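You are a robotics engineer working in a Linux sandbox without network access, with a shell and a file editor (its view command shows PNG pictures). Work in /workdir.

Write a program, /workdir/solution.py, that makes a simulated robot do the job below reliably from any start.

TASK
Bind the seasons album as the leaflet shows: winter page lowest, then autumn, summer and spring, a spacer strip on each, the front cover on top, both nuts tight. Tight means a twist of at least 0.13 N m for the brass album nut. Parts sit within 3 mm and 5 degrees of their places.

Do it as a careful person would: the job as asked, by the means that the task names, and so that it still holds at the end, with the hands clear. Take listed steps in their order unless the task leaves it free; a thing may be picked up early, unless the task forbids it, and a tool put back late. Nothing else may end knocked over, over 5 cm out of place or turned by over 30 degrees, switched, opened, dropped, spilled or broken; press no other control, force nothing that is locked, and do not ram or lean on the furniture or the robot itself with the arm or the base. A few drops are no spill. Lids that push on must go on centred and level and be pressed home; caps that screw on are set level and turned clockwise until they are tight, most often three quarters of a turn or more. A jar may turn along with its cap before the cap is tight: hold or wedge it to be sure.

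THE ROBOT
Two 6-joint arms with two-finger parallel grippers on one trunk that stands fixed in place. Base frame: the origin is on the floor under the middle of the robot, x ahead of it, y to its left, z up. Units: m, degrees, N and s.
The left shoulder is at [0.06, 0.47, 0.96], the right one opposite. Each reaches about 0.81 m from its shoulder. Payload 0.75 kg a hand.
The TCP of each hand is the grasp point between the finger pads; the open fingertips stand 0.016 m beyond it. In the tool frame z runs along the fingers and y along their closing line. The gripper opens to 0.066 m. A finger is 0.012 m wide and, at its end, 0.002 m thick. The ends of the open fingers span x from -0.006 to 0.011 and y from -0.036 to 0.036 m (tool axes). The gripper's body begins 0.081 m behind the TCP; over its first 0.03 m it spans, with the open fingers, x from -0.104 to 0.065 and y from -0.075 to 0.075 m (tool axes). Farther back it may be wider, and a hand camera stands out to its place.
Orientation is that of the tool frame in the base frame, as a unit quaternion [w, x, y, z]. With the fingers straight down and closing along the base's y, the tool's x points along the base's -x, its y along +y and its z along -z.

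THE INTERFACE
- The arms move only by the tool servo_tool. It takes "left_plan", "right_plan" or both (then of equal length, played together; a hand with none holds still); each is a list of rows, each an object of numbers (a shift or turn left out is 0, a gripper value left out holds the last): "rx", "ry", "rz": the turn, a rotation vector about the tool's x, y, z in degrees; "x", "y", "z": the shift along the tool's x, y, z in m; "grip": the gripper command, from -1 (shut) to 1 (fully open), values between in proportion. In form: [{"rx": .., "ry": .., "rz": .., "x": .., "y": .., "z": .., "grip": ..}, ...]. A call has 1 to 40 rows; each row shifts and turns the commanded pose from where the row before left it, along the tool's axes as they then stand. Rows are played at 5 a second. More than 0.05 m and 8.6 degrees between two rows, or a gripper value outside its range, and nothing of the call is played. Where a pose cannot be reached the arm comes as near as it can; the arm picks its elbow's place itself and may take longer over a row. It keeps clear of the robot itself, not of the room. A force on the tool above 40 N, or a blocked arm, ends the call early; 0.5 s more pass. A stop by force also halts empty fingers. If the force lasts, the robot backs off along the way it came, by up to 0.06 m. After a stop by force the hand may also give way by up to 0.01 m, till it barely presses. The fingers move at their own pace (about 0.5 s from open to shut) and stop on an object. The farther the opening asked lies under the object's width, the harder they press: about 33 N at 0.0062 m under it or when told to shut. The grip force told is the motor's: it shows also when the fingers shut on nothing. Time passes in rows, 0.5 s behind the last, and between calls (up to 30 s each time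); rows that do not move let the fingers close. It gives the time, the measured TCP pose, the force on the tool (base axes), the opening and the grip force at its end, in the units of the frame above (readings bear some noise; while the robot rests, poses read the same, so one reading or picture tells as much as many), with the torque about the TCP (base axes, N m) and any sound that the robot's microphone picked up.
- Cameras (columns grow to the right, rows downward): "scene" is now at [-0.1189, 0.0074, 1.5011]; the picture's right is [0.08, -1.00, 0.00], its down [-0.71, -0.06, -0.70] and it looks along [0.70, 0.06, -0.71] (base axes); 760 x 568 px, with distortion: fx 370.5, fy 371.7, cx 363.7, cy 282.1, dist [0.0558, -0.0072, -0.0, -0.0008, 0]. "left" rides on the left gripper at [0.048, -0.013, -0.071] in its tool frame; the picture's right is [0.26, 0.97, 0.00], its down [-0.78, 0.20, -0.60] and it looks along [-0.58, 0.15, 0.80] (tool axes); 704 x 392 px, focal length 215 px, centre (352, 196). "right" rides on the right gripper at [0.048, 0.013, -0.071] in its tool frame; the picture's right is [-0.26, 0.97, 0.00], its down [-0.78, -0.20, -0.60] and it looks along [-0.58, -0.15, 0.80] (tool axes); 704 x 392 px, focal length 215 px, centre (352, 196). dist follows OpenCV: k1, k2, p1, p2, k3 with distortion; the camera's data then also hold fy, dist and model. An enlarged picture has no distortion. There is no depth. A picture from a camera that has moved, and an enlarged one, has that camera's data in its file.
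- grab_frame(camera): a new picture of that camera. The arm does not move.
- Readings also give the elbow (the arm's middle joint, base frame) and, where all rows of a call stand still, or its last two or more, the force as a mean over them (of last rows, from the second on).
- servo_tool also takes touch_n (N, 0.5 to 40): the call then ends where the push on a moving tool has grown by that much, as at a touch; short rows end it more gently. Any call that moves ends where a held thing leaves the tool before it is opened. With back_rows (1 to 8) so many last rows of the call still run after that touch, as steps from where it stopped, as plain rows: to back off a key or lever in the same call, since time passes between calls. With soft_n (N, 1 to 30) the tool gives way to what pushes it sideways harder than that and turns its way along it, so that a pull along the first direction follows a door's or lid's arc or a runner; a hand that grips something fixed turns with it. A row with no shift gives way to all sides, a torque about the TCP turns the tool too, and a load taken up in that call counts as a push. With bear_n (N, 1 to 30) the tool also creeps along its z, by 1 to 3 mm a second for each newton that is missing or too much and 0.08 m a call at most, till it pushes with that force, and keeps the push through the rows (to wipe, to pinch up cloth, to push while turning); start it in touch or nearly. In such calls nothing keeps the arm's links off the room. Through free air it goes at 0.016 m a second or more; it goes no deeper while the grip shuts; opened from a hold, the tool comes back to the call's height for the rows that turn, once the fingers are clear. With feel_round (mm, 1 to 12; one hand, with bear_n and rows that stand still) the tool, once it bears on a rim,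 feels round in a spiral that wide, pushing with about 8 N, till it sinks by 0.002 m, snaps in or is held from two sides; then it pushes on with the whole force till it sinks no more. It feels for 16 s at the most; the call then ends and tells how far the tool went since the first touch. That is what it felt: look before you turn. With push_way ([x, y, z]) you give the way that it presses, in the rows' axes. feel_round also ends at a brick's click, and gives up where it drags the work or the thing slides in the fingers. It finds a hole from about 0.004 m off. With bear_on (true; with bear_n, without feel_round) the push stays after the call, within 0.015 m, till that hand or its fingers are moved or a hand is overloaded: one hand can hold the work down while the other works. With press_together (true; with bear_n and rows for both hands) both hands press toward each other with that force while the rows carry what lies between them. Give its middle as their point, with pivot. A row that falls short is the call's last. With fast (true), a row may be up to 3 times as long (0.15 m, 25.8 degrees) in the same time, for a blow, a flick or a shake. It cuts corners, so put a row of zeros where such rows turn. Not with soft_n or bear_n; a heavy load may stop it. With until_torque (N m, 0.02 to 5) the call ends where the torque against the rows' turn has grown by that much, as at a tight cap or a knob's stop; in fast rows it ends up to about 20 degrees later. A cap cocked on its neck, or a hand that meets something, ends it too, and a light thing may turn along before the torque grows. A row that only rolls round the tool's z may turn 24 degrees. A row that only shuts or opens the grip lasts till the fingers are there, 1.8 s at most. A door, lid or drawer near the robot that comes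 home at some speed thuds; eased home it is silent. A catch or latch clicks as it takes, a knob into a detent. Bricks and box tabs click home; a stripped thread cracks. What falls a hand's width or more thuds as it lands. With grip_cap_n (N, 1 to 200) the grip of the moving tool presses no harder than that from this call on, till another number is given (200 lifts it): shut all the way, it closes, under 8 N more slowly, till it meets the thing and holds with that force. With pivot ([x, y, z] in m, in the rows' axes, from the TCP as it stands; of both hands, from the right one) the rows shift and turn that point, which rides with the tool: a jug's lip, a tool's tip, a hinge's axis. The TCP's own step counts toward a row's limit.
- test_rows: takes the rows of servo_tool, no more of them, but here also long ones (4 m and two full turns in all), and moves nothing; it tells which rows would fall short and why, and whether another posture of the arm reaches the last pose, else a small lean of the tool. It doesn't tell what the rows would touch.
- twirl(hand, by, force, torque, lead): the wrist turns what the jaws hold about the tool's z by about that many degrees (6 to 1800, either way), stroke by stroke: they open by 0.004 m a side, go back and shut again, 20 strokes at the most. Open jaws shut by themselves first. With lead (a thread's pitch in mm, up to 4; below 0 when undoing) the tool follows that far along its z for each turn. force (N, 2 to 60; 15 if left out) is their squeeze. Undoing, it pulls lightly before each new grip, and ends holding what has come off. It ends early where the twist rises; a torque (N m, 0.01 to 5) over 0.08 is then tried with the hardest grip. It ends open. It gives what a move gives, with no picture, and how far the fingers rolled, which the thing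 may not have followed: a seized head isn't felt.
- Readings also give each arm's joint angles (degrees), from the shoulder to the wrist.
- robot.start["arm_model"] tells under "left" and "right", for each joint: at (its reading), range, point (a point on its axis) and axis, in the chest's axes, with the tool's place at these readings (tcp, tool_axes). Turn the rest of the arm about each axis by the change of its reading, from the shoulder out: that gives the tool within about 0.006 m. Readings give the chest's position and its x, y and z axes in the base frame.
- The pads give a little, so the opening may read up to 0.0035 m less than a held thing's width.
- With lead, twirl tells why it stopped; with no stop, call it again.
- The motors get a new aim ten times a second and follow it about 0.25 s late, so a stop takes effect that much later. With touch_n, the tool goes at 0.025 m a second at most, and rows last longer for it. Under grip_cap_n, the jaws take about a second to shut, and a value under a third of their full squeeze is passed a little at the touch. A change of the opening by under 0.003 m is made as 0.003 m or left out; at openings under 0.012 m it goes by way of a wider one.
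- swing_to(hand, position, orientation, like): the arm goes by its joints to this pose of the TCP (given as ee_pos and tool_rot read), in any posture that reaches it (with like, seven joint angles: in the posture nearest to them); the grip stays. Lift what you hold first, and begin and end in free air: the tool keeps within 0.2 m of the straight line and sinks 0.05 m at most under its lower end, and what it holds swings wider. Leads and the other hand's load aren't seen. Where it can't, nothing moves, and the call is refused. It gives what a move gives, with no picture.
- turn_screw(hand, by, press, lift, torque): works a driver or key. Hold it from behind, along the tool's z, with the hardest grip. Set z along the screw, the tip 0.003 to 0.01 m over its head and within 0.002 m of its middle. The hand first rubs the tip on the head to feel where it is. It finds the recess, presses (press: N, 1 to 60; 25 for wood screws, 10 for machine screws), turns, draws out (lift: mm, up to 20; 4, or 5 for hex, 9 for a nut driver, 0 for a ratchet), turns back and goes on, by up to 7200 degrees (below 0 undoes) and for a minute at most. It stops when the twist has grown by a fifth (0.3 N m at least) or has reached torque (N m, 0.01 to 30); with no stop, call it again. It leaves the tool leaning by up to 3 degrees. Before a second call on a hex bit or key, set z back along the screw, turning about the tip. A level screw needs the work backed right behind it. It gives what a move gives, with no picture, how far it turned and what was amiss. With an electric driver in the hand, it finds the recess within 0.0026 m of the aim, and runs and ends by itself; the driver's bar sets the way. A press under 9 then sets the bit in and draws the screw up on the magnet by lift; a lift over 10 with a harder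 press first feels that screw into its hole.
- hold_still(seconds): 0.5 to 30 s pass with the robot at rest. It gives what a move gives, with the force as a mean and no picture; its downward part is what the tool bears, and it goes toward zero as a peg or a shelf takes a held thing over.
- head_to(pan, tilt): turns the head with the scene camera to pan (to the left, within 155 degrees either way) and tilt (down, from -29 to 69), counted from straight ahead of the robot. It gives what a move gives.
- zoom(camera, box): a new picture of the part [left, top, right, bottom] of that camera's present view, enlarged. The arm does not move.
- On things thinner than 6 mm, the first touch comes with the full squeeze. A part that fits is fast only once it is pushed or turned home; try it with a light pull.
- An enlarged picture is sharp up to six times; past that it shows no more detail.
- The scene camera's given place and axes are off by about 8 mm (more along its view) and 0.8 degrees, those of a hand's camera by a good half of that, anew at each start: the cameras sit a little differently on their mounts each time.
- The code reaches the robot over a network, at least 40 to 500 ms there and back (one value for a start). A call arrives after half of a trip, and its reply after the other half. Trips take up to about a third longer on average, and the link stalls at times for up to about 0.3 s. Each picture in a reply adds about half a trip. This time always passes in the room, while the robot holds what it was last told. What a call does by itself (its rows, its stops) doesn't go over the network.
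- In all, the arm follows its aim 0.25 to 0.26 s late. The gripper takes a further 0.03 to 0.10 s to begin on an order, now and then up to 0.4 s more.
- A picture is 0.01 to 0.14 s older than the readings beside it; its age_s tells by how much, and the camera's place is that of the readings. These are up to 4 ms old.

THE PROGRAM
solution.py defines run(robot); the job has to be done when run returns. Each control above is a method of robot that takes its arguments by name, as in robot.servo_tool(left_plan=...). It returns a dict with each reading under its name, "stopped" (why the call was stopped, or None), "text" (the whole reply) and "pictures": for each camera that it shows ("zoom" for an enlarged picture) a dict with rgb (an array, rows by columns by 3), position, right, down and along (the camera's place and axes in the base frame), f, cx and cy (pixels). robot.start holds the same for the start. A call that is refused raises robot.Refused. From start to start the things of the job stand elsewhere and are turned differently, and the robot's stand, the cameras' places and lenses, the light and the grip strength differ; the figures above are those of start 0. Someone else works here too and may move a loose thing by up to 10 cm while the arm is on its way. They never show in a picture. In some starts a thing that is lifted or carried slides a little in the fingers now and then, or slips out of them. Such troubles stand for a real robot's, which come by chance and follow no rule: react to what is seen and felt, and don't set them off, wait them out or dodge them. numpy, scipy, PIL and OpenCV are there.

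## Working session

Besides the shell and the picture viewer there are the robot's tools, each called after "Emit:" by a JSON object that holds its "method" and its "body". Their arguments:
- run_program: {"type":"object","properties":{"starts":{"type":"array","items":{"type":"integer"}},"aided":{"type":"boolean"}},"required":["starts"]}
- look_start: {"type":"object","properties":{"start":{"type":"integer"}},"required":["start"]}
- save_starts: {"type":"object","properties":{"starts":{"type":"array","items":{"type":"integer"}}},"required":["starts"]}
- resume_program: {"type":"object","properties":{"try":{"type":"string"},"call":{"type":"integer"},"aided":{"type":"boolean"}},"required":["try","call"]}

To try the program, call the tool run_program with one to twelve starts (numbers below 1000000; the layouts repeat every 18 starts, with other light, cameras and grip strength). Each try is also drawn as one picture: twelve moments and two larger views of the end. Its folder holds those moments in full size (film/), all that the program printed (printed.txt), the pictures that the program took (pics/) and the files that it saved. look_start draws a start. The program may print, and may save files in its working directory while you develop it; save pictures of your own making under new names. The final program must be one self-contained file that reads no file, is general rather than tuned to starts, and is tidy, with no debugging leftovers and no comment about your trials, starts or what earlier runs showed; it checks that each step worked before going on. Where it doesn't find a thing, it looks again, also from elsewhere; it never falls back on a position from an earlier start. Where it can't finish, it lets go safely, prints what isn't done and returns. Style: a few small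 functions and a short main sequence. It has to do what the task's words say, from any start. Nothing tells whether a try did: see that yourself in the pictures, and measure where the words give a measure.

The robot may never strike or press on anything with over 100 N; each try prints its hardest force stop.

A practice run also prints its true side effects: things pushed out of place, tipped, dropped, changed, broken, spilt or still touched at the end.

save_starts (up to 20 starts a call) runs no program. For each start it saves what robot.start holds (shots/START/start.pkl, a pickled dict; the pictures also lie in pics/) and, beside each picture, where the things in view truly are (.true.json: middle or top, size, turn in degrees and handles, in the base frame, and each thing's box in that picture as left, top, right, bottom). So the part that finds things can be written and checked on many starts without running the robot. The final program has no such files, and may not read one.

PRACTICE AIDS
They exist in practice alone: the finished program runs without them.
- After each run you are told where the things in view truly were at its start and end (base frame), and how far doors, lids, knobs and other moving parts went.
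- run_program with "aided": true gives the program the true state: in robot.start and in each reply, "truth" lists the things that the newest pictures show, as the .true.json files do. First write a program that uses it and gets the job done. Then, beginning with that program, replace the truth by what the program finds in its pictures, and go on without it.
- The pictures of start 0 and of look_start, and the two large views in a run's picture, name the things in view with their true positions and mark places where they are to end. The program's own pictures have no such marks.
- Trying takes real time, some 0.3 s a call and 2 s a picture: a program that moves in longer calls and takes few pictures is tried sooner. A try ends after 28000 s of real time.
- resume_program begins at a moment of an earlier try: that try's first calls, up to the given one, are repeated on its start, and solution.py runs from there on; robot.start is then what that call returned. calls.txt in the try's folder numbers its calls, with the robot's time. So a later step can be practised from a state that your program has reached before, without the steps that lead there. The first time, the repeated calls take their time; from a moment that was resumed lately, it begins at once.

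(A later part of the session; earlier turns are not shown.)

Emit:
{"method": "run_program", "body": {"starts": [2], "aided": true}}

```text
start 2: the program ran to its end; ended at 6 s after 8 calls; force stops 0; side effects: none; picture: runs/002_start2/film.png
truly, at the start (base frame, m): winter page middle [0.344, 0.335, 0.763], turned -90.0 degrees; spacer strip middle [0.456, -0.135, 0.753], turned -90.0 degrees; autumn page middle [0.456, 0.17, 0.763], turned -90.0 degrees; spacer strip middle [0.456, -0.19, 0.753], turned -90.0 degrees; summer page middle [0.456, 0.335, 0.763], turned -90.0 degrees; spacer strip middle [0.456, -0.245, 0.753], turned -90.0 degrees; spring page middle [0.344, -0.17, 0.763], turned -90.0 degrees; spacer strip middle [0.447, -0.319, 0.753], turned -45.0 degrees; album front cover middle [0.344, 0.17, 0.764], turned -90.0 degrees; brass album nut middle [0.354, -0.29, 0.754], turned -90.0 degrees; brass album nut middle [0.354, -0.35, 0.754], turned -90.0 degrees; album board middle [0.396, 0.0, 0.748], turned -90.0 degrees; album back cover middle [0.456, 0.0, 0.782], turned -90.0 degrees; word stamp middle [0.57, -0.23, 0.777], turned -90.0 degrees; album leaflet middle [0.624, 0.06, 0.876], turned -90.0 degrees; craft mat middle [0.62, 0.02, 0.741], turned -90.0 degrees
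truly, at the end (base frame, m): winter page middle [0.344, 0.335, 0.763], turned -90.0 degrees; spacer strip middle [0.456, -0.135, 0.753], turned -90.0 degrees; autumn page middle [0.456, 0.17, 0.763], turned -90.0 degrees; spacer strip middle [0.456, -0.19, 0.753], turned -90.0 degrees; summer page middle [0.456, 0.335, 0.763], turned -90.0 degrees; spacer strip middle [0.456, -0.245, 0.753], turned -90.0 degrees; spring page middle [0.344, -0.17, 0.763], turned -90.0 degrees; spacer strip middle [0.447, -0.319, 0.753], turned -45.0 degrees; album front cover middle [0.344, 0.17, 0.764], turned -90.0 degrees; brass album nut middle [0.354, -0.29, 0.754], turned -90.0 degrees; brass album nut middle [0.354, -0.35, 0.754], turned -90.0 degrees; chipboard tag middle [0.544, -0.47, 0.8], turned -90.0 degrees; card offcut middle [0.325, 0.69, 0.741], turned -125.0 degrees; chipboard tag middle [0.566, -0.47, 0.8], turned -90.0 degrees; glitter jar middle [0.42, 0.71, 0.768], turned -80.0 degrees; half-made scrapbook page middle [0.39, -0.695, 0.74], its own corners [[0.306, -0.63, 0.74], [0.324, -0.779, 0.74], [0.473, -0.76, 0.74], [0.455, -0.612, 0.74]], 100% lying open
01]
right_wrist_force: [-0.7, -1.2, -1.0]
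right_ft_torque: [0.13, 0.01, 0.09]
right_gripper_width: 0.066
right_gripper_force: 0.0
right_joint angles: [53.2, 22.6, 0.0, 69.9, -0.3, 88.9, 52.9]
right_elbow: [0.1622, -0.334, 1.2139]
chest position: [-0.0001, -0.0001, 0.9597]
chest axes: [[1.0, 0.0001, 0.0], [-0.0001, 1.0, 0.0], [0.0, 0.0, 1.0]]
head pan, tilt: [-2.3, 57.4]
t: 3.6
left_ee_pos: [0.3012, 0.4986, 1.0456]
left_tool_rot: [-0.01, 0.001, 1.0, -0.001]
left_wrist_force: [6.0, -0.9, 3.5]
left_ft_torque: [-0.02, 0.09, 0.08]
left_gripper_width: 0.066
left_gripper_force: 0.0
left_joint angles: [-6.7, -21.1, 0.0, 114.2, -0.1, 88.1, -6.9]
left_elbow: [0.0081, 0.4639, 1.261]
right_ee_pos: [0.3012, -0.499, 1.0464]
right_tool_rot: [-0.007, -0.002, 1.0, -0.002]
right_wrist_force: [6.0, 1.0, 3.6]
right_ft_torque: [-0.06, 0.1, -0.09]
right_gripper_width: 0.066
right_gripper_force: 0.1
right_joint angles: [-6.7, -21.3, 0.0, 114.2, -0.3, 88.0, -6.9]
right_elbow: [0.007, -0.464, 1.261]
chest position: [-0.0001, -0.0001, 0.9597]
chest axes: [[1.0, -0.0001, 0.0], [0.0001, 1.0, 0.0], [0.0, 0.0, 1.0]]
head pan, tilt: [-2.3, 57.4]
dict_keys(['stopped', 'text', 'taken', 'truth', 'pictures']) taken
{'position': array([-0.1319, -0.0031,  1.4838]), 'right': array([-0.0408, -0.9992,  0.    ]), 'down': array([-0.8416,  0.0344, -0.539 ]), 'along': array([ 0.5386, -0.022 , -0.8423]), 'f': 1473.6, 'cx': 318.2, 'cy': 836.4, 'age_s': 0.035, 'rgb': (568, 760, 3)}
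{'position': array([-0.1319, -0.0031,  1.4838]), 'right': array([-0.0408, -0.9992,  0.    ]), 'down': array([-0.8416,  0.0344, -0.539 ]), 'along': array([ 0.5386, -0.022 , -0.8423]), 'f': 2449.2, 'cx': 403.0, 'cy': 957.6, 'age_s': 0.024, 'rgb': (568, 760, 3)}
{'position': array([-0.1319, -0.0031,  1.4838]), 'right': array([-0.0408, -0.9992,  0.    ]), 'down': array([-0.8416,  0.0344, -0.539 ]), 'along': array([ 0.5386, -0.022 , -0.8423]), 'f': 2937.8, 'cx': 407.9, 'cy': 923.6, 'age_s': 0.03, 'rgb': (568, 760, 3)}
{'position': array([-0.1319, -0.0031,  1.4838]), 'right': array([-0.0408, -0.9992,  0.    ]), 'down': array([-0.8416,  0.0344, -0.539 ]), 'along': array([ 0.5386, -0.022 , -0.8423]), 'f': 2601.6, 'cx': 972.8, 'cy': 882.2, 'age_s': 0.039, 'rgb': (568, 760, 3)}
{'position': array([-0.1319, -0.0031,  1.4838]), 'right': array([-0.0408, -0.9992,  0.    ]), 'down': array([-0.8416,  0.0344, -0.539 ]), 'along': array([ 0.5386, -0.022 , -0.8423]), 'f': 2457.1, 'cx': -291.4, 'cy': 833.2, 'age_s': 0.029, 'rgb': (568, 760, 3)}
```

```bash
cd /workdir; ls -R runs/002_start2; cat runs/002_start2/calls.txt; head -5 runs/002_start2/printed.txt
```

```text
runs/002_start2:
calls.txt
film
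film.png
pics
printed.txt
solution.py

runs/002_start2/film:
00_0s.png
01_0s.png
02_0s.png
03_4s.png
04_4s.png
05_4s.png
06_4s.png
07_4s.png
08_4s.png
09_6s.png
10_6s.png
11_6s.png

runs/002_start2/pics:
000_left.json
000_left.png
000_right.json
000_right.png
000_scene.json
000_scene.png
003_scene.json
003_scene.png
004_zoom.json
004_zoom.png
005_zoom.json
005_zoom.png
006_zoom.json
006_zoom.png
007_zoom.json
007_zoom.png
008_zoom.json
008_zoom.png
1 1.6 s swing_to
2 3.6 s swing_to
3 3.8 s grab_frame
4 4.2 s zoom
5 4.5 s zoom
6 4.8 s zoom
7 5.1 s zoom
8 5.4 s zoom
['Refused', 'start']
t: 1.6
left_ee_pos: [0.3017, 0.4986, 1.0461]
left_tool_rot: [-0.01, 0.001, 1.0, -0.001]
left_wrist_force: [7.7, -0.9, 2.8]
```

View /workdir/runs/002_start2/film.png

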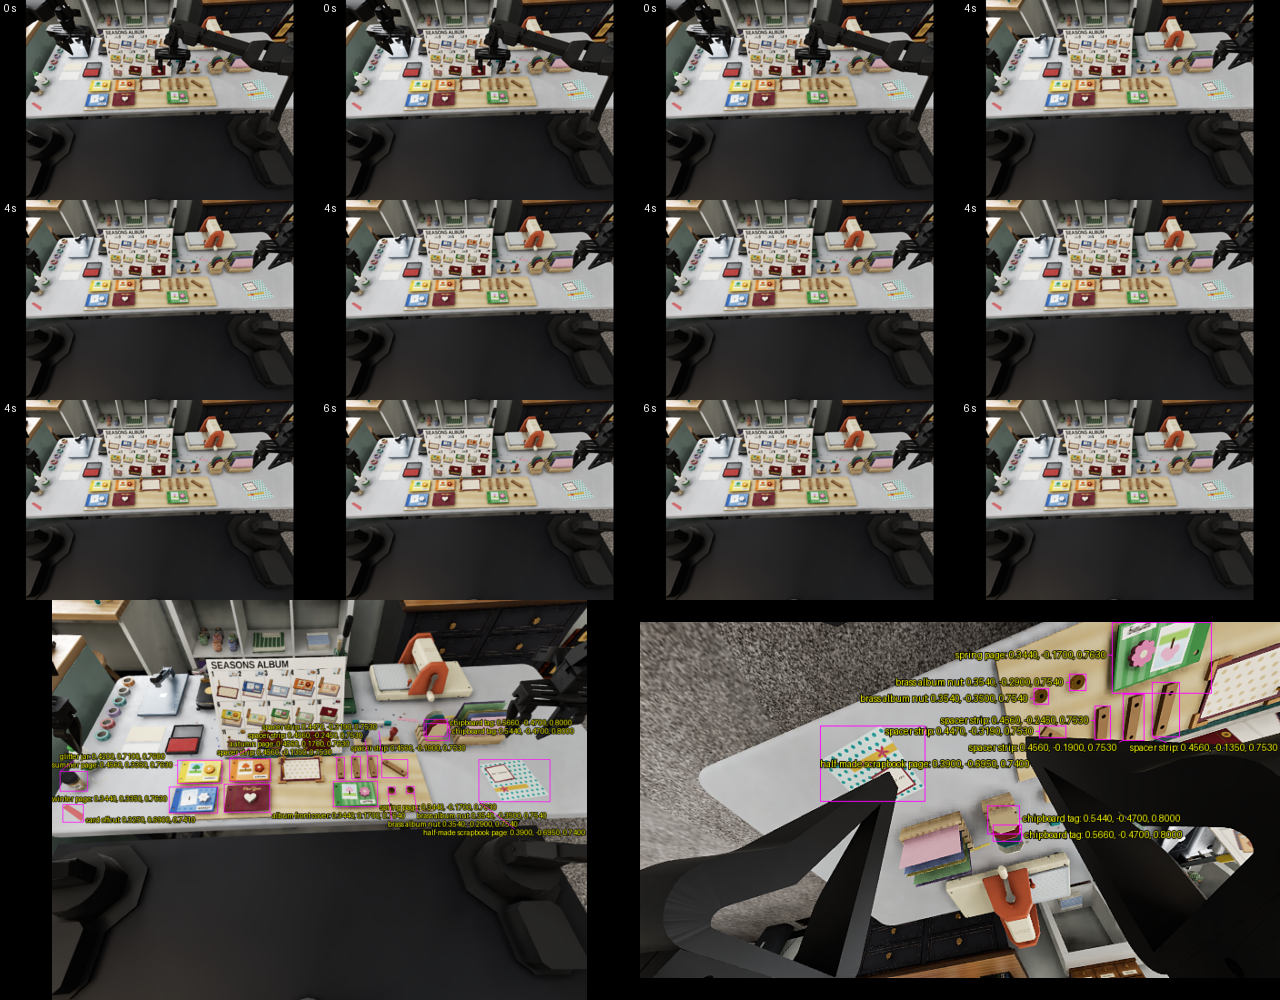

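```bash
cd /workdir; python3 -c "
from PIL import Image
W=Image.new('RGB',(1520,1136))
for i,n in enumerate([4,6,7,8]):
    W.paste(Image.open(f'runs/002_start2/pics/00{n}_zoom.png'),((i%2)*760,(i//2)*568))
W.save('v/a.png')
"
```

```text
(no output)
```

View /workdir/v/a.png

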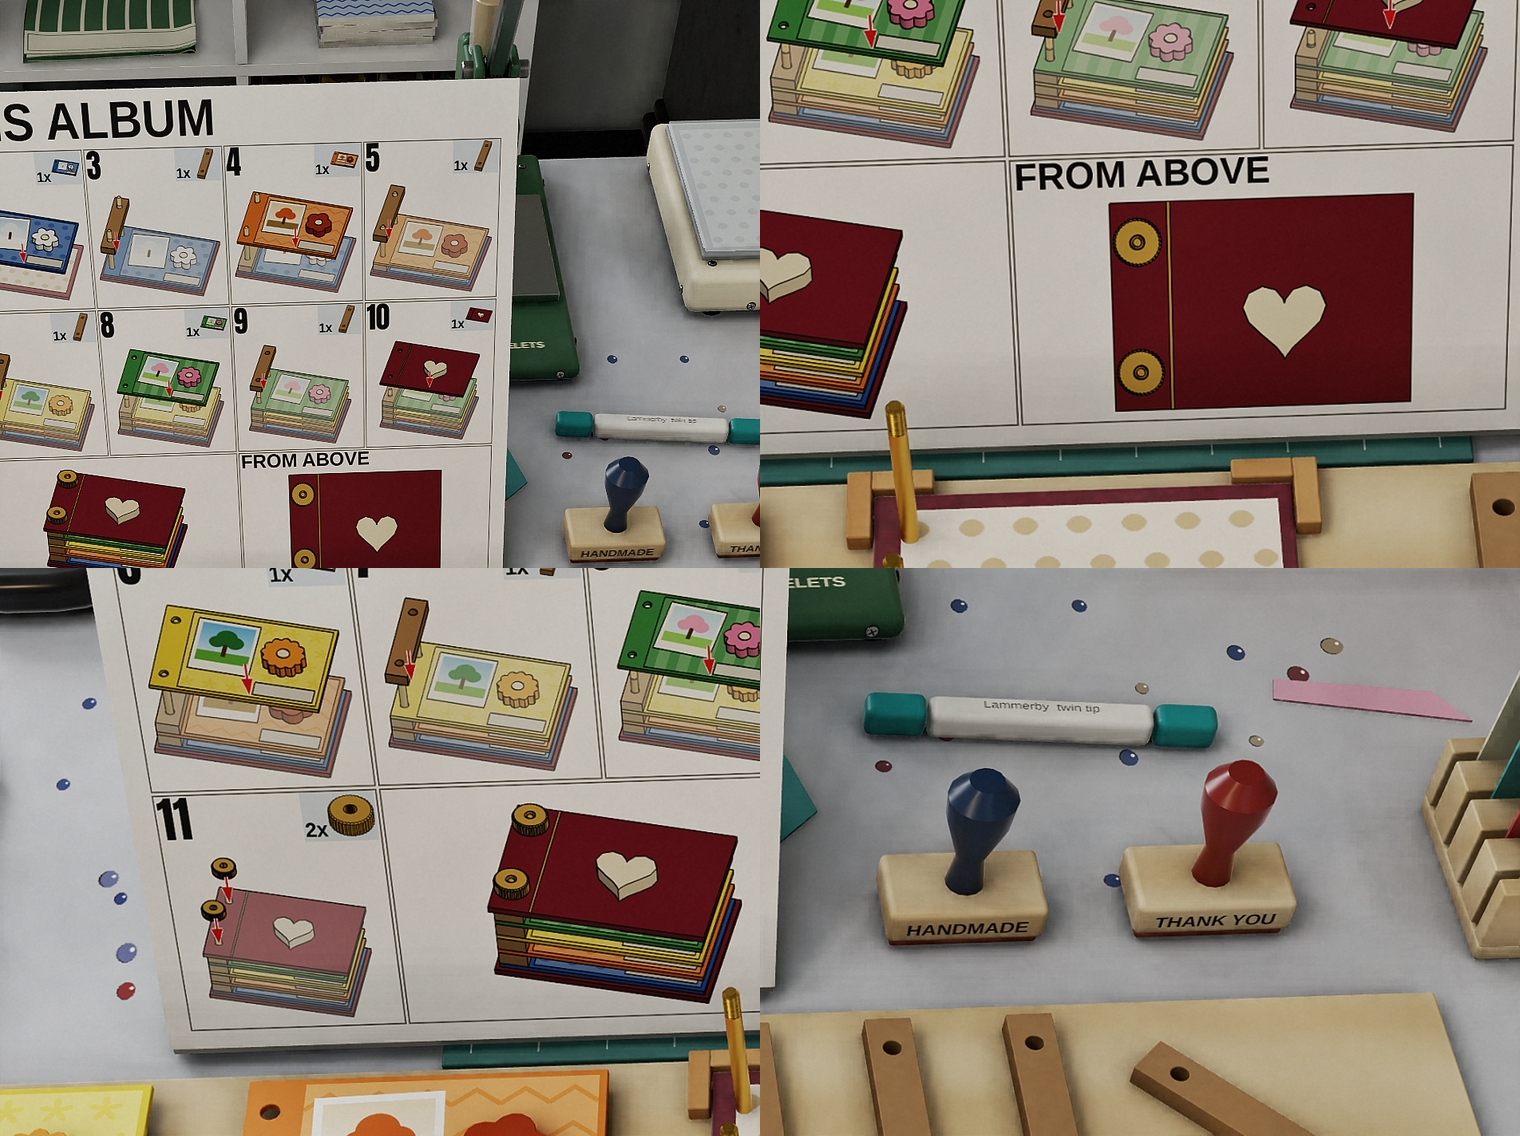

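```bash
cd /workdir; cat > solution.py <<'EOF'
import numpy as np, cv2, pickle
from scipy.spatial.transform import Rotation as Rot

def proj(p, X):
    d = np.asarray(X)-p['position']
    x,y,z = d@p['right'], d@p['down'], d@p['along']
    x,y=x/z,y/z
    if 'dist' in p:
        k1,k2,p1,p2,k3=p['dist']; r2=x*x+y*y; s=1+k1*r2+k2*r2*r2+k3*r2**3
        x,y = x*s+2*p1*x*y+p2*(r2+2*x*x), y*s+p1*(r2+2*y*y)+2*p2*x*y
    return np.array([p['cx']+p['f']*x, p['cy']+p.get('fy',p['f'])*y])

def run(robot):
    s = robot.start
    r = robot.swing_to(hand="left", position=[0.3,0.5,1.05], orientation=[0,0,1,0])
    r = robot.swing_to(hand="right", position=[0.3,-0.5,1.05], orientation=[0,0,1,0])
    r = robot.grab_frame(camera="scene")
    P = r['pictures']['scene']
    print(r['truth'])
    for t in r['truth']:
        if any(k in t['name'] for k in ('winter','autumn','summer','spring','cover')) :
            u,v = proj(P,t['centre'])
            robot.zoom(camera="scene", box=[u-42,v-31,u+42,v+31])
    u,v = proj(P,[0.4,-0.3,0.75])
    robot.zoom(camera="scene", box=[u-42,v-31,u+42,v+31])
    r = robot.swing_to(hand="left", position=[0.456,0.0,0.90], orientation=[0,0,1,0])
    print(r['text'])
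    robot.grab_frame(camera="left")
    robot.grab_frame(camera="scene")
    r = robot.servo_tool(left_plan=[dict(z=0.02),dict(z=0.02),dict(z=0.02)])
    print(r.keys(), r['text'])
    robot.zoom(camera="left", box=[250,60,550,230])
    r = robot.servo_tool(left_plan=[dict(grip=-1)])
    print(r.keys(), r['text'])
EOF
```

```text
(no output)
```

Emit:
{"method": "run_program", "body": {"starts": [2], "aided": true}}

```text
start 2: the program crashed; ended at 6 s after 10 calls; force stops 0; side effects: none; picture: runs/003_start2/film.png
truly, at the start (base frame, m): winter page middle [0.344, 0.335, 0.763], turned -90.0 degrees; spacer strip middle [0.456, -0.135, 0.753], turned -90.0 degrees; autumn page middle [0.456, 0.17, 0.763], turned -90.0 degrees; spacer strip middle [0.456, -0.19, 0.753], turned -90.0 degrees; summer page middle [0.456, 0.335, 0.763], turned -90.0 degrees; spacer strip middle [0.456, -0.245, 0.753], turned -90.0 degrees; spring page middle [0.344, -0.17, 0.763], turned -90.0 degrees; spacer strip middle [0.447, -0.319, 0.753], turned -45.0 degrees; album front cover middle [0.344, 0.17, 0.764], turned -90.0 degrees; brass album nut middle [0.354, -0.29, 0.754], turned -90.0 degrees; brass album nut middle [0.354, -0.35, 0.754], turned -90.0 degrees; album board middle [0.396, 0.0, 0.748], turned -90.0 degrees; album back cover middle [0.456, 0.0, 0.782], turned -90.0 degrees; word stamp middle [0.57, -0.23, 0.777], turned -90.0 degrees; album leaflet middle [0.624, 0.06, 0.876], turned -90.0 degrees; craft mat middle [0.62, 0.02, 0.741], turned -90.0 degrees
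truly, at the end (base frame, m): winter page middle [0.344, 0.335, 0.763], turned -90.0 degrees; spacer strip middle [0.456, -0.135, 0.753], turned -90.0 degrees; autumn page middle [0.456, 0.17, 0.763], turned -90.0 degrees; spacer strip middle [0.456, -0.19, 0.753], turned -90.0 degrees; summer page middle [0.456, 0.335, 0.763], turned -90.0 degrees; spacer strip middle [0.456, -0.245, 0.753], turned -90.0 degrees; spring page middle [0.344, -0.17, 0.763], turned -90.0 degrees; spacer strip middle [0.447, -0.319, 0.753], turned -45.0 degrees; album front cover middle [0.344, 0.17, 0.764], turned -90.0 degrees; brass album nut middle [0.354, -0.29, 0.754], turned -90.0 degrees; brass album nut middle [0.354, -0.35, 0.754], turned -90.0 degrees; chipboard tag middle [0.544, -0.47, 0.8], turned -90.0 degrees; card offcut middle [0.325, 0.69, 0.741], turned -125.0 degrees; chipboard tag middle [0.566, -0.47, 0.8], turned -90.0 degrees; glitter jar middle [0.42, 0.71, 0.768], turned -80.0 degrees; half-made scrapbook page middle [0.39, -0.695, 0.74], its own corners [[0.306, -0.63, 0.74], [0.324, -0.779, 0.74], [0.473, -0.76, 0.74], [0.455, -0.612, 0.74]], 100% lying open
ge', 'centre': [0.456, 0.335, 0.763], 'size': [0.13, 0.09, 0.012], 'yaw': -90.0, 'tilt': 0, 'foot_top_z': [0.757, 0.769]}, {'name': 'spacer strip', 'centre': [0.456, -0.245, 0.753], 'size': [0.018, 0.09, 0.009], 'yaw': -90.0, 'tilt': 0, 'foot_top_z': [0.749, 0.758]}, {'name': 'spring page', 'centre': [0.344, -0.17, 0.763], 'size': [0.13, 0.09, 0.012], 'yaw': -90.0, 'tilt': 0, 'foot_top_z': [0.757, 0.769]}, {'name': 'spacer strip', 'centre': [0.447, -0.319, 0.753], 'size': [0.018, 0.09, 0.009], 'yaw': -45.0, 'tilt': 0, 'foot_top_z': [0.749, 0.758]}, {'name': 'album front cover', 'centre': [0.344, 0.17, 0.764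], 'size': [0.136, 0.096, 0.014], 'yaw': -90.0, 'tilt': 0, 'foot_top_z': [0.757, 0.771]}, {'name': 'brass album nut', 'centre': [0.354, -0.29, 0.754], 'size': [0.022, 0.022, 0.01], 'yaw': -90.0, 'tilt': 0, 'foot_top_z': [0.749, 0.759]}, {'name': 'brass album nut', 'centre': [0.354, -0.35, 0.754], 'size': [0.022, 0.022, 0.01], 'yaw': -90.0, 'tilt': 0, 'foot_top_z': [0.749, 0.759]}, {'name': 'chipboard tag', 'centre': [0.544, -0.47, 0.8], 'size': [0.054, 0.104, 0.002], 'yaw': -90.0, 'tilt': 93, 'foot_top_z': [0.748, 0.852]}, {'name': 'card offcut', 'centre': [0.325, 0.69, 0.741], 'size': [0.09, 0.018, 0.001], 'yaw': -125.0, 'tilt': 0, 'foot_top_z': [0.74, 0.741]}, {'name': 'chipboard tag', 'centre': [0.566, -0.47, 0.8], 'size': [0.054, 0.104, 0.002], 'yaw': -90.0, 'tilt': 93, 'foot_top_z': [0.748, 0.852]}, {'name': 'glitter jar', 'centre': [0.42, 0.71, 0.768], 'size': [0.042, 0.042, 0.056], 'yaw': -80.0, 'tilt': 0, 'foot_top_z': [0.74, 0.796]}, {'name': 'half-made scrapbook page', 'centre': [0.39, -0.695, 0.74], 'corners': [[0.324, -0.779, 0.74], [0.473, -0.76, 0.74], [0.455, -0.612, 0.74], [0.306, -0.63, 0.74]], 'top_z': 0.741, 'own_corners': [[0.306, -0.63, 0.74], [0.324, -0.779, 0.74], [0.473, -0.76, 0.74], [0.455, -0.612, 0.74]], 'lies_open': 1.0}]
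Traceback (most recent call last):
  File "solution.py", line 26, in run
    r = robot.swing_to(hand="left", position=[0.456,0.0,0.90], orientation=[0,0,1,0])
Refused: it found no way there; nothing moved
```

```bash
cd /workdir; cat > mont.py <<'EOF'
import sys
from PIL import Image
# usage: mont.py out cols scale files...
out,cols,sc=sys.argv[1],int(sys.argv[2]),float(sys.argv[3])
ims=[Image.open(f).convert('RGB') for f in sys.argv[4:]]
ims=[i.resize((int(i.width*sc),int(i.height*sc)),Image.LANCZOS) if sc!=1 else i for i in ims]
w=max(i.width for i in ims);h=max(i.height for i in ims)
W=Image.new('RGB',(w*cols,h*((len(ims)+cols-1)//cols)))
for k,i in enumerate(ims): W.paste(i,((k%cols)*w,(k//cols)*h))
W.save(out)
EOF
ls runs/003_start2/pics; python3 mont.py v/a.png 2 1 runs/003_start2/pics/00[4-7]_zoom.png;  python3 mont.py v/b.png 2 1 runs/003_start2/pics/00[89]_zoom.png runs/003_start2/pics/010_zoom.png
```

```text
000_left.json
000_left.png
000_right.json
000_right.png
000_scene.json
000_scene.png
003_scene.json
003_scene.png
004_zoom.json
004_zoom.png
005_zoom.json
005_zoom.png
006_zoom.json
006_zoom.png
007_zoom.json
007_zoom.png
008_zoom.json
008_zoom.png
009_zoom.json
009_zoom.pngTraceback (most recent call last):
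  File "/workdir/mont.py", line 5, in <module>
    ims=[Image.open(f).convert('RGB') for f in sys.argv[4:]]
         ~~~~~~~~~~^^^
    fp = builtins.open(filename, "rb")
FileNotFoundError: [Errno 2] No such file or directory: 'runs/003_start2/pics/010_zoom.png'
```

View /workdir/v/a.png

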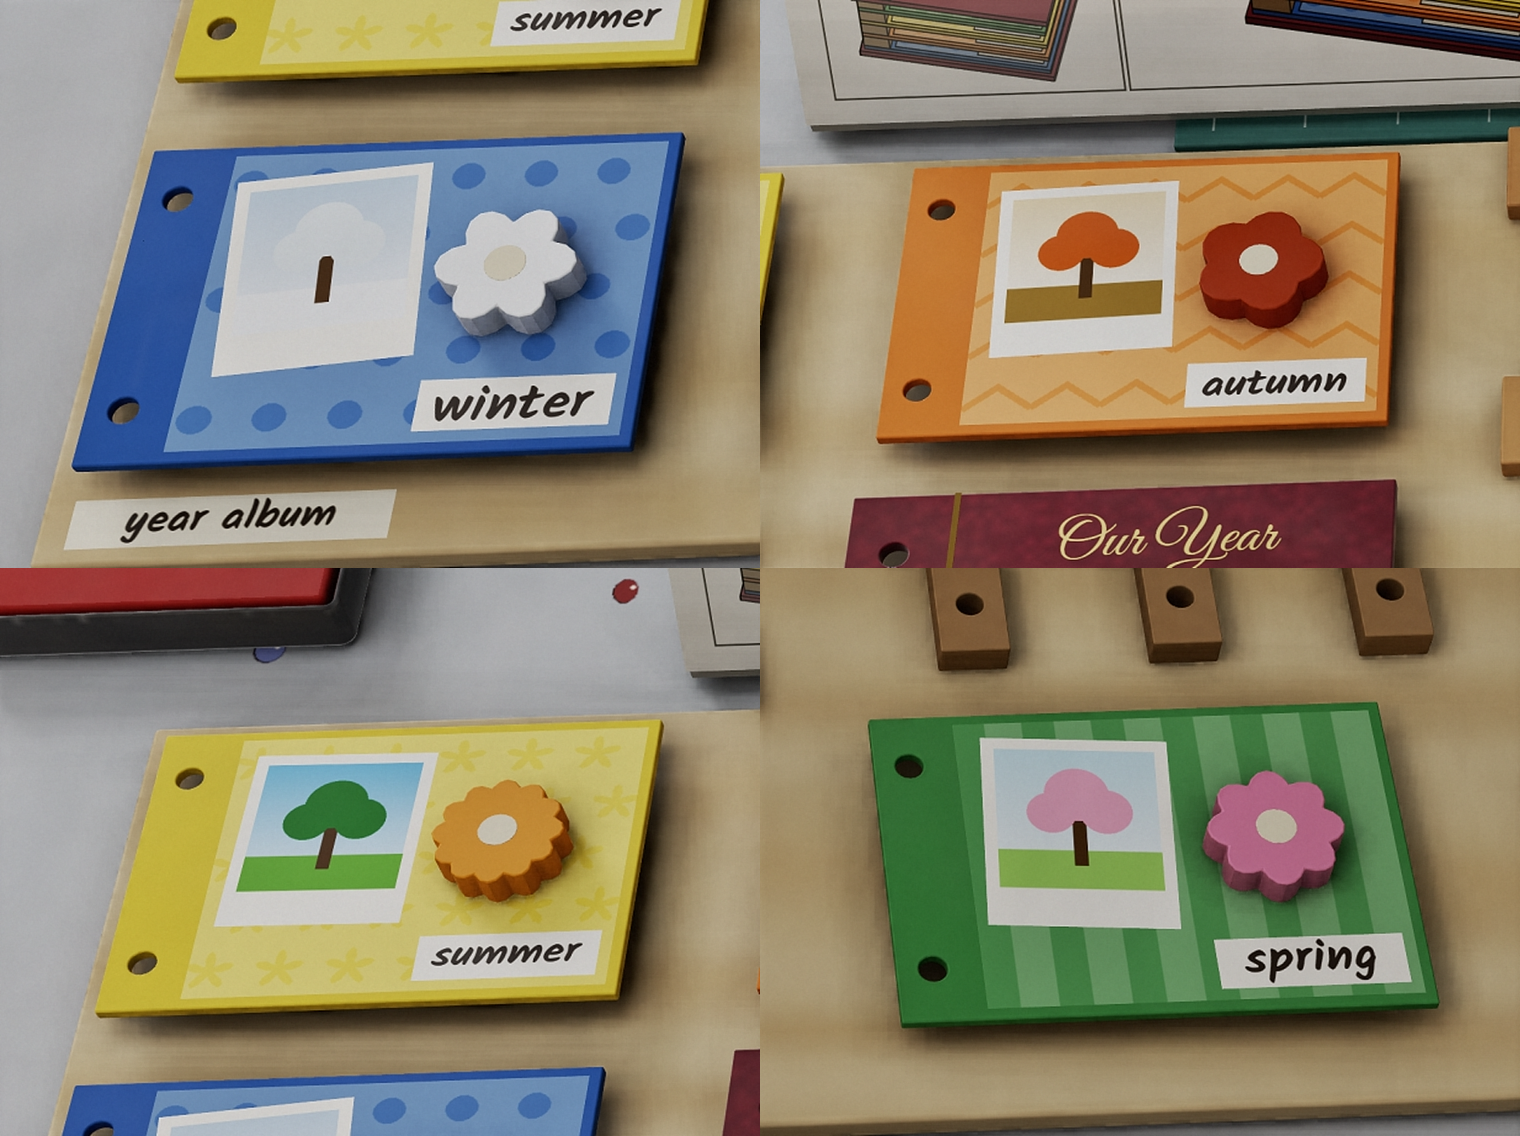

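View /workdir/v/b.png

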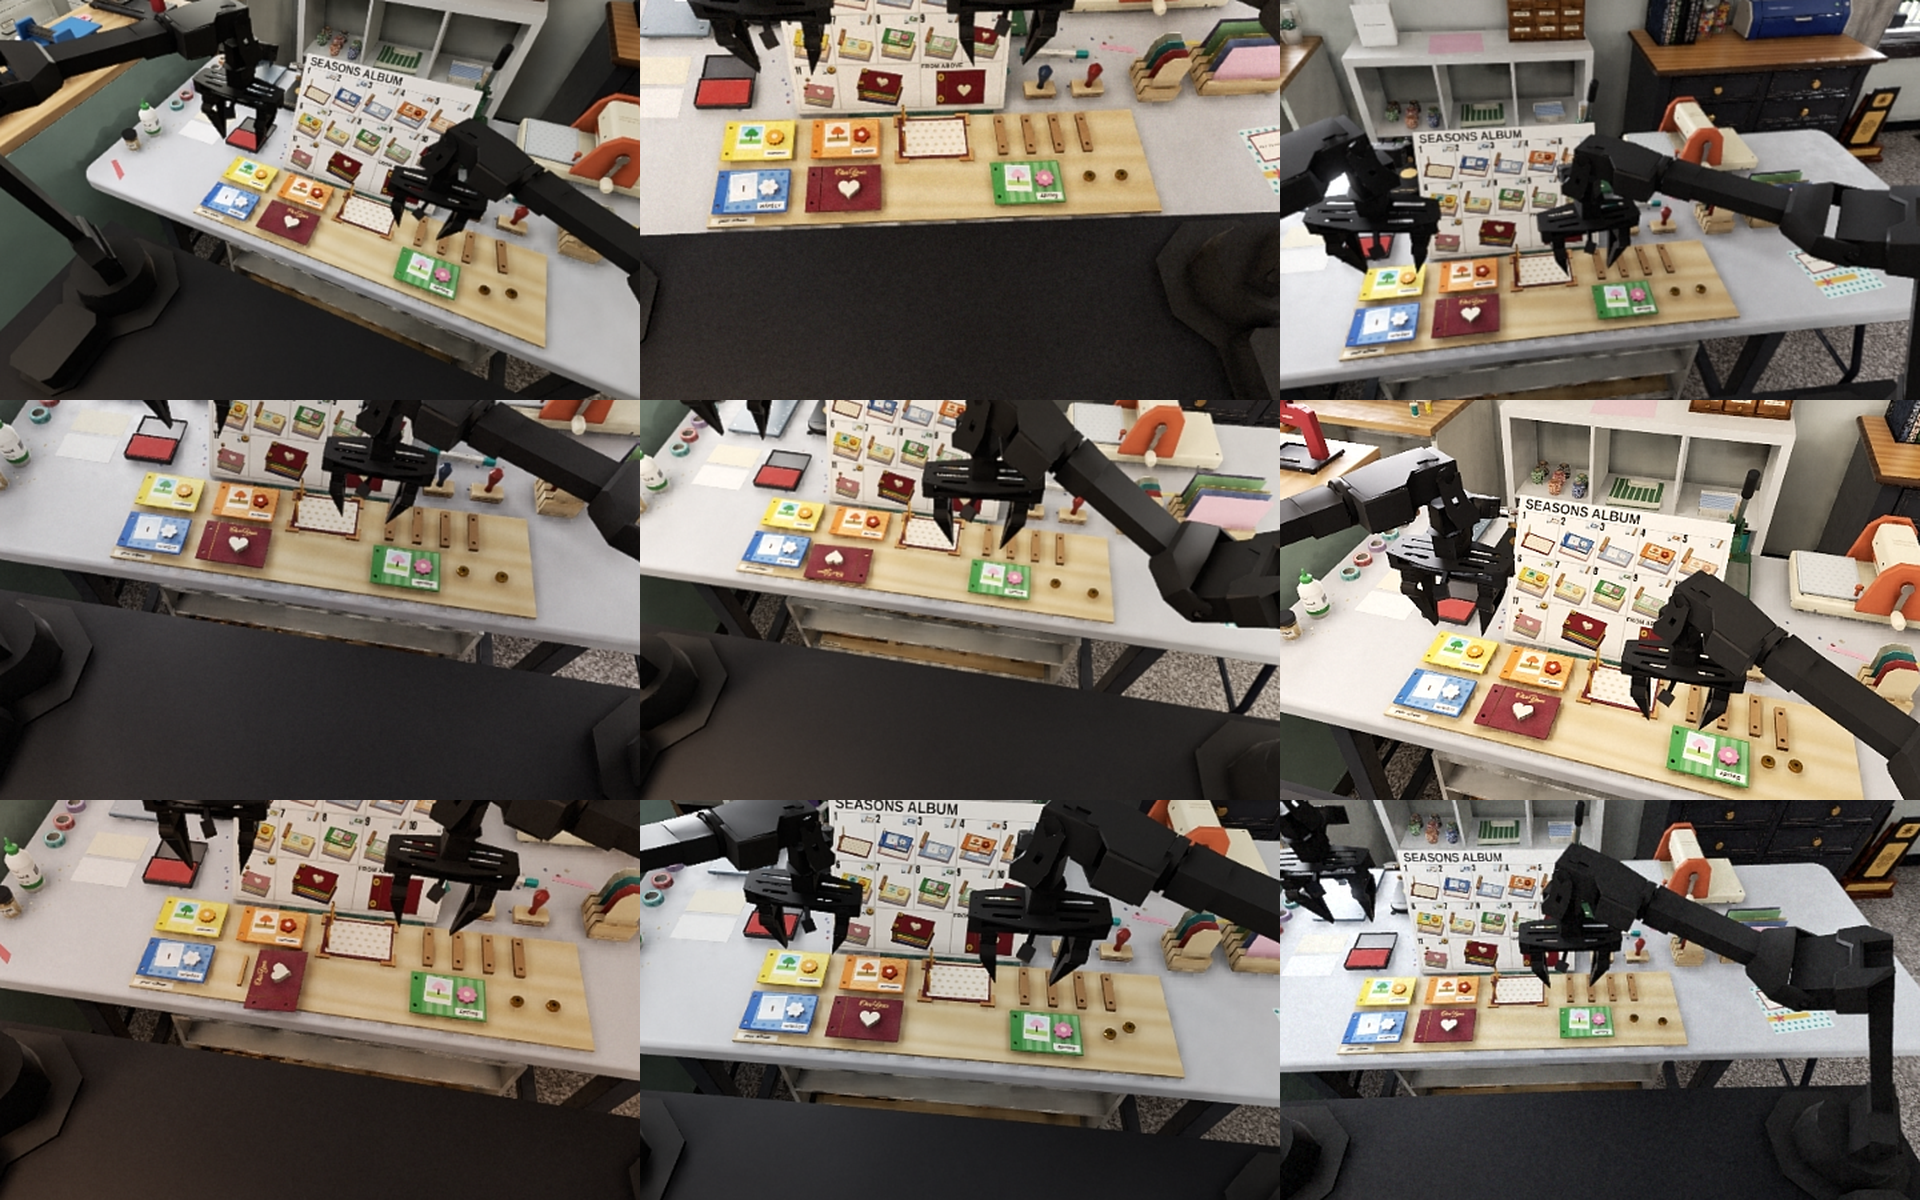

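```bash
cd /workdir; python3 mont.py v/b.png 2 1 runs/003_start2/pics/00[89]_zoom.png; cat runs/003_start2/pics/00[4-9]_zoom.json; cat runs/003_start2/calls.txt
```

```text
{"position": [-0.1319, -0.0031, 1.4838], "right": [-0.0408, -0.9992, 0.0], "down": [-0.8416, 0.0344, -0.539], "along": [0.5386, -0.022, -0.8423], "f": 3565.9, "cx": 1865.6, "cy": 285.9, "age_s": 0.035}{"position": [-0.1319, -0.0031, 1.4838], "right": [-0.0408, -0.9992, 0.0], "down": [-0.8416, 0.0344, -0.539], "along": [0.5386, -0.022, -0.8423], "f": 3518.7, "cx": 1131.9, "cy": 667.4, "age_s": 0.024}{"position": [-0.1319, -0.0031, 1.4838], "right": [-0.0408, -0.9992, 0.0], "down": [-0.8416, 0.0344, -0.539], "along": [0.5386, -0.022, -0.8423], "f": 3565.9, "cx": 1786.1, "cy": 652.6, "age_s": 0.02}{"position": [-0.1319, -0.0031, 1.4838], "right": [-0.0408, -0.9992, 0.0], "down": [-0.8416, 0.0344, -0.539], "along": [0.5386, -0.022, -0.8423], "f": 3505.2, "cx": -214.4, "cy": 355.6, "age_s": 0.039}{"position": [-0.1319, -0.0031, 1.4838], "right": [-0.0408, -0.9992, 0.0], "down": [-0.8416, 0.0344, -0.539], "along": [0.5386, -0.022, -0.8423], "f": 3522.0, "cx": 1167.3, "cy": 311.1, "age_s": 0.029}{"position": [-0.1319, -0.0031, 1.4838], "right": [-0.0408, -0.9992, 0.0], "down": [-0.8416, 0.0344, -0.539], "along": [0.5386, -0.022, -0.8423], "f": 3535.6, "cx": -684.6, "cy": 526.3, "age_s": 0.045}1 1.5 s swing_to
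2 3.6 s swing_to
3 3.8 s grab_frame
4 4.2 s zoom
5 4.5 s zoom
6 4.8 s zoom
7 5.1 s zoom
8 5.4 s zoom
9 5.7 s zoom
```

View /workdir/v/b.png

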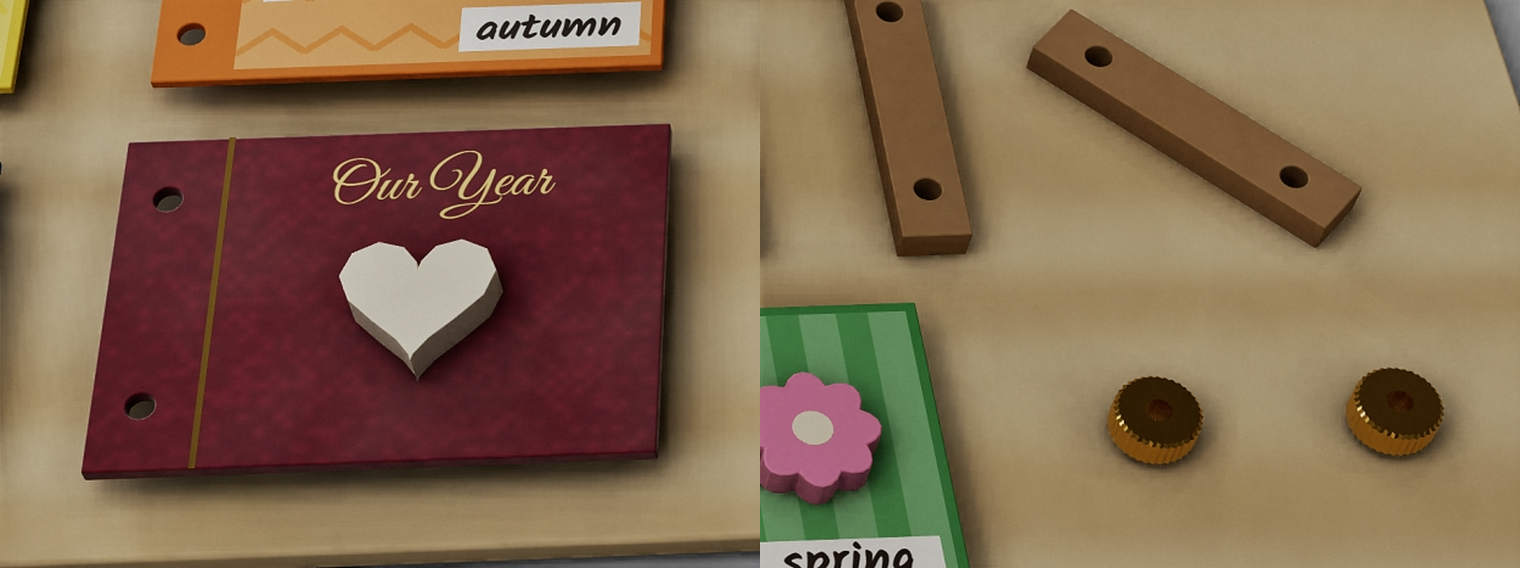

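```bash
cd /workdir; cat > solution.py <<'EOF'
import numpy as np, cv2, pickle, time
from scipy.spatial.transform import Rotation as Rot
np.set_printoptions(precision=4,suppress=True,linewidth=200)
def proj(p, X):
    d = np.asarray(X)-p['position']
    x,y,z = d@p['right'], d@p['down'], d@p['along']
    x,y=x/z,y/z
    if 'dist' in p:
        k1,k2,p1,p2,k3=p['dist']; r2=x*x+y*y; s=1+k1*r2+k2*r2*r2+k3*r2**3
        x,y = x*s+2*p1*x*y+p2*(r2+2*x*x), y*s+p1*(r2+2*y*y)+2*p2*x*y
    return np.array([p['cx']+p['f']*x, p['cy']+p.get('fy',p['f'])*y])
def quat(R):
    q=Rot.from_matrix(R).as_quat(); return [float(v) for v in (q[3],q[0],q[1],q[2])]
def frame(x,z):
    x=np.array(x,float);z=np.array(z,float); z/=np.linalg.norm(z); x-=z*(x@z); x/=np.linalg.norm(x)
    return np.c_[x,np.cross(z,x),z]
def show(r,h='left'):
    print(r['t'],r[h+'_ee_pos'],r[h+'_tool_rot'],r[h+'_wrist_force'],r[h+'_joint angles'],r[h+'_gripper_width'],r['stopped'],list(r['pictures']))
def run(robot):
    s = robot.start
    r = robot.swing_to(hand="right", position=[0.3,-0.5,1.05], orientation=[0,0,1,0])
    r = robot.grab_frame(camera="scene")
    P = r['pictures']['scene']
    u,v = proj(P,[0.456,0,0.78])
    robot.zoom(camera="scene", box=[u-42,v-31,u+42,v+31])
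    r = robot.head_to(pan=0,tilt=40)
    show(r)
    P = robot.grab_frame(camera="scene")['pictures']['scene']
    d=P['along']; d=np.array([0.35,0.1,1.15])-P['position']; d/=np.linalg.norm(d)
    zt=np.array([0,-1,0.]); zt-=d*(zt@d)
    for R in (frame(np.cross(zt,d),zt), frame(-d,zt)):
        try:
            r = robot.swing_to(hand="left", position=[0.35,0.02,1.15], orientation=quat(R)); show(r)
        except robot.Refused as e:
            print(e); continue
        u,v = proj(P,[0.35,0.12,1.15])
        robot.zoom(camera="scene", box=[u-110,v-82,u+110,v+82])
    t0=time.time()
    r = robot.servo_tool(left_plan=[dict(grip=-1)]); show(r); print(r['text'], time.time()-t0)
    robot.zoom(camera="scene", box=[u-110,v-82,u+110,v+82])
    r = robot.swing_to(hand="left", position=[0.42,0.1,0.9], orientation=[0,0,1,0]); show(r)
    for i in range(3):
        t0=time.time()
        r = robot.servo_tool(left_plan=[dict(z=0.0)]); show(r); print(time.time()-t0)
    for i in range(6):
        r = robot.servo_tool(left_plan=[dict(x=0.001)]); show(r)
    for i in range(6):
        r = robot.servo_tool(left_plan=[dict(x=-0.001)]); show(r)
EOF
```

```text
(no output)
```

Emit:
{"method": "run_program", "body": {"starts": [2]}}

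```text
start 2: the program ran to its end; ended at 29 s after 27 calls; force stops 0; side effects: none; picture: runs/004_start2/film.png
truly, at the start (base frame, m): winter page middle [0.344, 0.335, 0.763], turned -90.0 degrees; spacer strip middle [0.456, -0.135, 0.753], turned -90.0 degrees; autumn page middle [0.456, 0.17, 0.763], turned -90.0 degrees; spacer strip middle [0.456, -0.19, 0.753], turned -90.0 degrees; summer page middle [0.456, 0.335, 0.763], turned -90.0 degrees; spacer strip middle [0.456, -0.245, 0.753], turned -90.0 degrees; spring page middle [0.344, -0.17, 0.763], turned -90.0 degrees; spacer strip middle [0.447, -0.319, 0.753], turned -45.0 degrees; album front cover middle [0.344, 0.17, 0.764], turned -90.0 degrees; brass album nut middle [0.354, -0.29, 0.754], turned -90.0 degrees; brass album nut middle [0.354, -0.35, 0.754], turned -90.0 degrees; album board middle [0.396, 0.0, 0.748], turned -90.0 degrees; album back cover middle [0.456, 0.0, 0.782], turned -90.0 degrees; word stamp middle [0.57, -0.23, 0.777], turned -90.0 degrees; album leaflet middle [0.624, 0.06, 0.876], turned -90.0 degrees; craft mat middle [0.62, 0.02, 0.741], turned -90.0 degrees
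truly, at the end (base frame, m): winter page middle [0.344, 0.335, 0.763], turned -90.0 degrees; spacer strip middle [0.456, -0.135, 0.753], turned -90.0 degrees; autumn page middle [0.456, 0.17, 0.763], turned -90.0 degrees; spacer strip middle [0.456, -0.19, 0.753], turned -90.0 degrees; summer page middle [0.456, 0.335, 0.763], turned -90.0 degrees; spacer strip middle [0.456, -0.245, 0.753], turned -90.0 degrees; spring page middle [0.344, -0.17, 0.763], turned -90.0 degrees; spacer strip middle [0.447, -0.319, 0.753], turned -45.0 degrees; album front cover middle [0.344, 0.17, 0.764], turned -90.0 degrees; brass album nut middle [0.354, -0.29, 0.754], turned -90.0 degrees; brass album nut middle [0.354, -0.35, 0.754], turned -90.0 degrees; album back cover middle [0.456, 0.0, 0.782], turned -90.0 degrees; album board middle [0.396, 0.0, 0.748], turned -90.0 degrees; album leaflet middle [0.624, 0.06, 0.876], turned -90.0 degrees; craft mat middle [0.62, 0.02, 0.741], turned -90.0 degrees; chipboard tag middle [0.544, -0.47, 0.8], turned -90.0 degrees
0.02, 0.03, -0.08]
right_gripper_width: 0.066
right_gripper_force: 0.1
right_joint angles: [-6.7, -21.5, 0.0, 114.5, -0.2, 88.0, -7.0]
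right_elbow: [0.0062, -0.4641, 1.2611]
left joints allow a turn about the tool's z of: [190.0, -150.0]
chest position: [-0.0001, -0.0001, 0.9597]
chest axes: [[1.0, 0.0, 0.0], [0.0, 1.0, 0.0], [0.0, 0.0, 1.0]]
head pan, tilt: [0.0, 40.0] 3.4558963775634766
14.8 [0.4184, 0.1061, 0.8905] [-0.011, -0.001, 1.0, 0.007] [-8.5, 10.4, -0.4] [45.3, 36.4, 0.0, 68.3, 0.4, 76.8, 45.3] 0.0 None []
15.7 [0.4186, 0.1059, 0.8904] [-0.011, -0.001, 1.0, 0.008] [-9.5, 10.7, -0.5] [45.3, 36.5, 0.0, 68.1, 0.3, 77.0, 45.3] 0.0 None []
2.234126329421997
16.6 [0.4187, 0.1057, 0.8905] [-0.01, -0.001, 1.0, 0.008] [-9.8, 9.2, -1.0] [45.3, 36.5, 0.0, 68.1, 0.3, 77.0, 45.3] 0.0 None []
1.6910319328308105
17.5 [0.4187, 0.1056, 0.8905] [-0.01, -0.001, 1.0, 0.008] [-8.8, 9.3, -0.7] [45.4, 36.5, 0.0, 68.1, 0.3, 77.0, 45.3] 0.0 None []
1.440589427947998
18.4 [0.4185, 0.1054, 0.8906] [-0.01, -0.001, 1.0, 0.008] [-2.4, 4.0, -0.1] [45.4, 36.5, 0.0, 68.0, 0.3, 77.0, 45.3] 0.0 None []
19.3 [0.4187, 0.1044, 0.8902] [-0.01, 0.0, 1.0, 0.007] [2.2, -0.4, 2.0] [45.4, 36.5, 0.0, 68.0, 0.3, 76.8, 45.3] 0.0 None []
20.2 [0.4183, 0.1039, 0.8897] [-0.01, 0.001, 1.0, 0.007] [4.9, -4.7, 2.0] [45.5, 36.6, 0.0, 68.1, 0.3, 76.7, 45.3] 0.0 None []
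21.1 [0.4176, 0.1034, 0.8899] [-0.01, 0.001, 1.0, 0.007] [4.5, -3.5, 2.0] [45.6, 36.6, 0.0, 68.1, 0.3, 76.7, 45.3] 0.0 None []
22.1 [0.4159, 0.1031, 0.8878] [-0.011, 0.001, 1.0, 0.008] [7.1, -5.2, 1.6] [45.8, 36.6, 0.0, 68.4, 0.3, 76.5, 45.5] 0.0 None []
23.0 [0.4149, 0.1039, 0.8863] [-0.011, 0.001, 1.0, 0.009] [8.2, -7.4, 0.7] [45.8, 36.6, 0.0, 68.8, 0.3, 76.3, 45.5] 0.0 None []
23.9 [0.4147, 0.1039, 0.8862] [-0.011, 0.001, 1.0, 0.01] [2.5, -1.8, -0.7] [45.8, 36.6, 0.0, 68.8, 0.3, 76.3, 45.5] 0.0 None []
24.8 [0.4144, 0.1042, 0.8863] [-0.012, 0.002, 1.0, 0.01] [0.7, -0.8, -1.2] [45.8, 36.5, 0.0, 68.8, 0.3, 76.4, 45.5] 0.0 None []
25.8 [0.4144, 0.1043, 0.8864] [-0.012, 0.002, 1.0, 0.011] [-0.5, 0.6, -0.5] [45.8, 36.5, 0.0, 68.8, 0.3, 76.5, 45.5] 0.0 None []
26.7 [0.4141, 0.1045, 0.8865] [-0.013, 0.002, 1.0, 0.01] [-2.8, 3.0, -2.1] [45.8, 36.5, 0.0, 68.8, 0.3, 76.6, 45.5] 0.0 None []
27.6 [0.414, 0.1046, 0.8866] [-0.013, 0.002, 1.0, 0.011] [-5.4, 5.3, -2.6] [45.8, 36.5, 0.0, 68.8, 0.3, 76.7, 45.5] 0.0 None []
28.6 [0.4152, 0.1035, 0.8895] [-0.012, 0.002, 1.0, 0.01] [-9.8, 9.4, -1.2] [45.8, 36.5, 0.0, 68.3, 0.3, 77.0, 45.5] 0.0 None []
```

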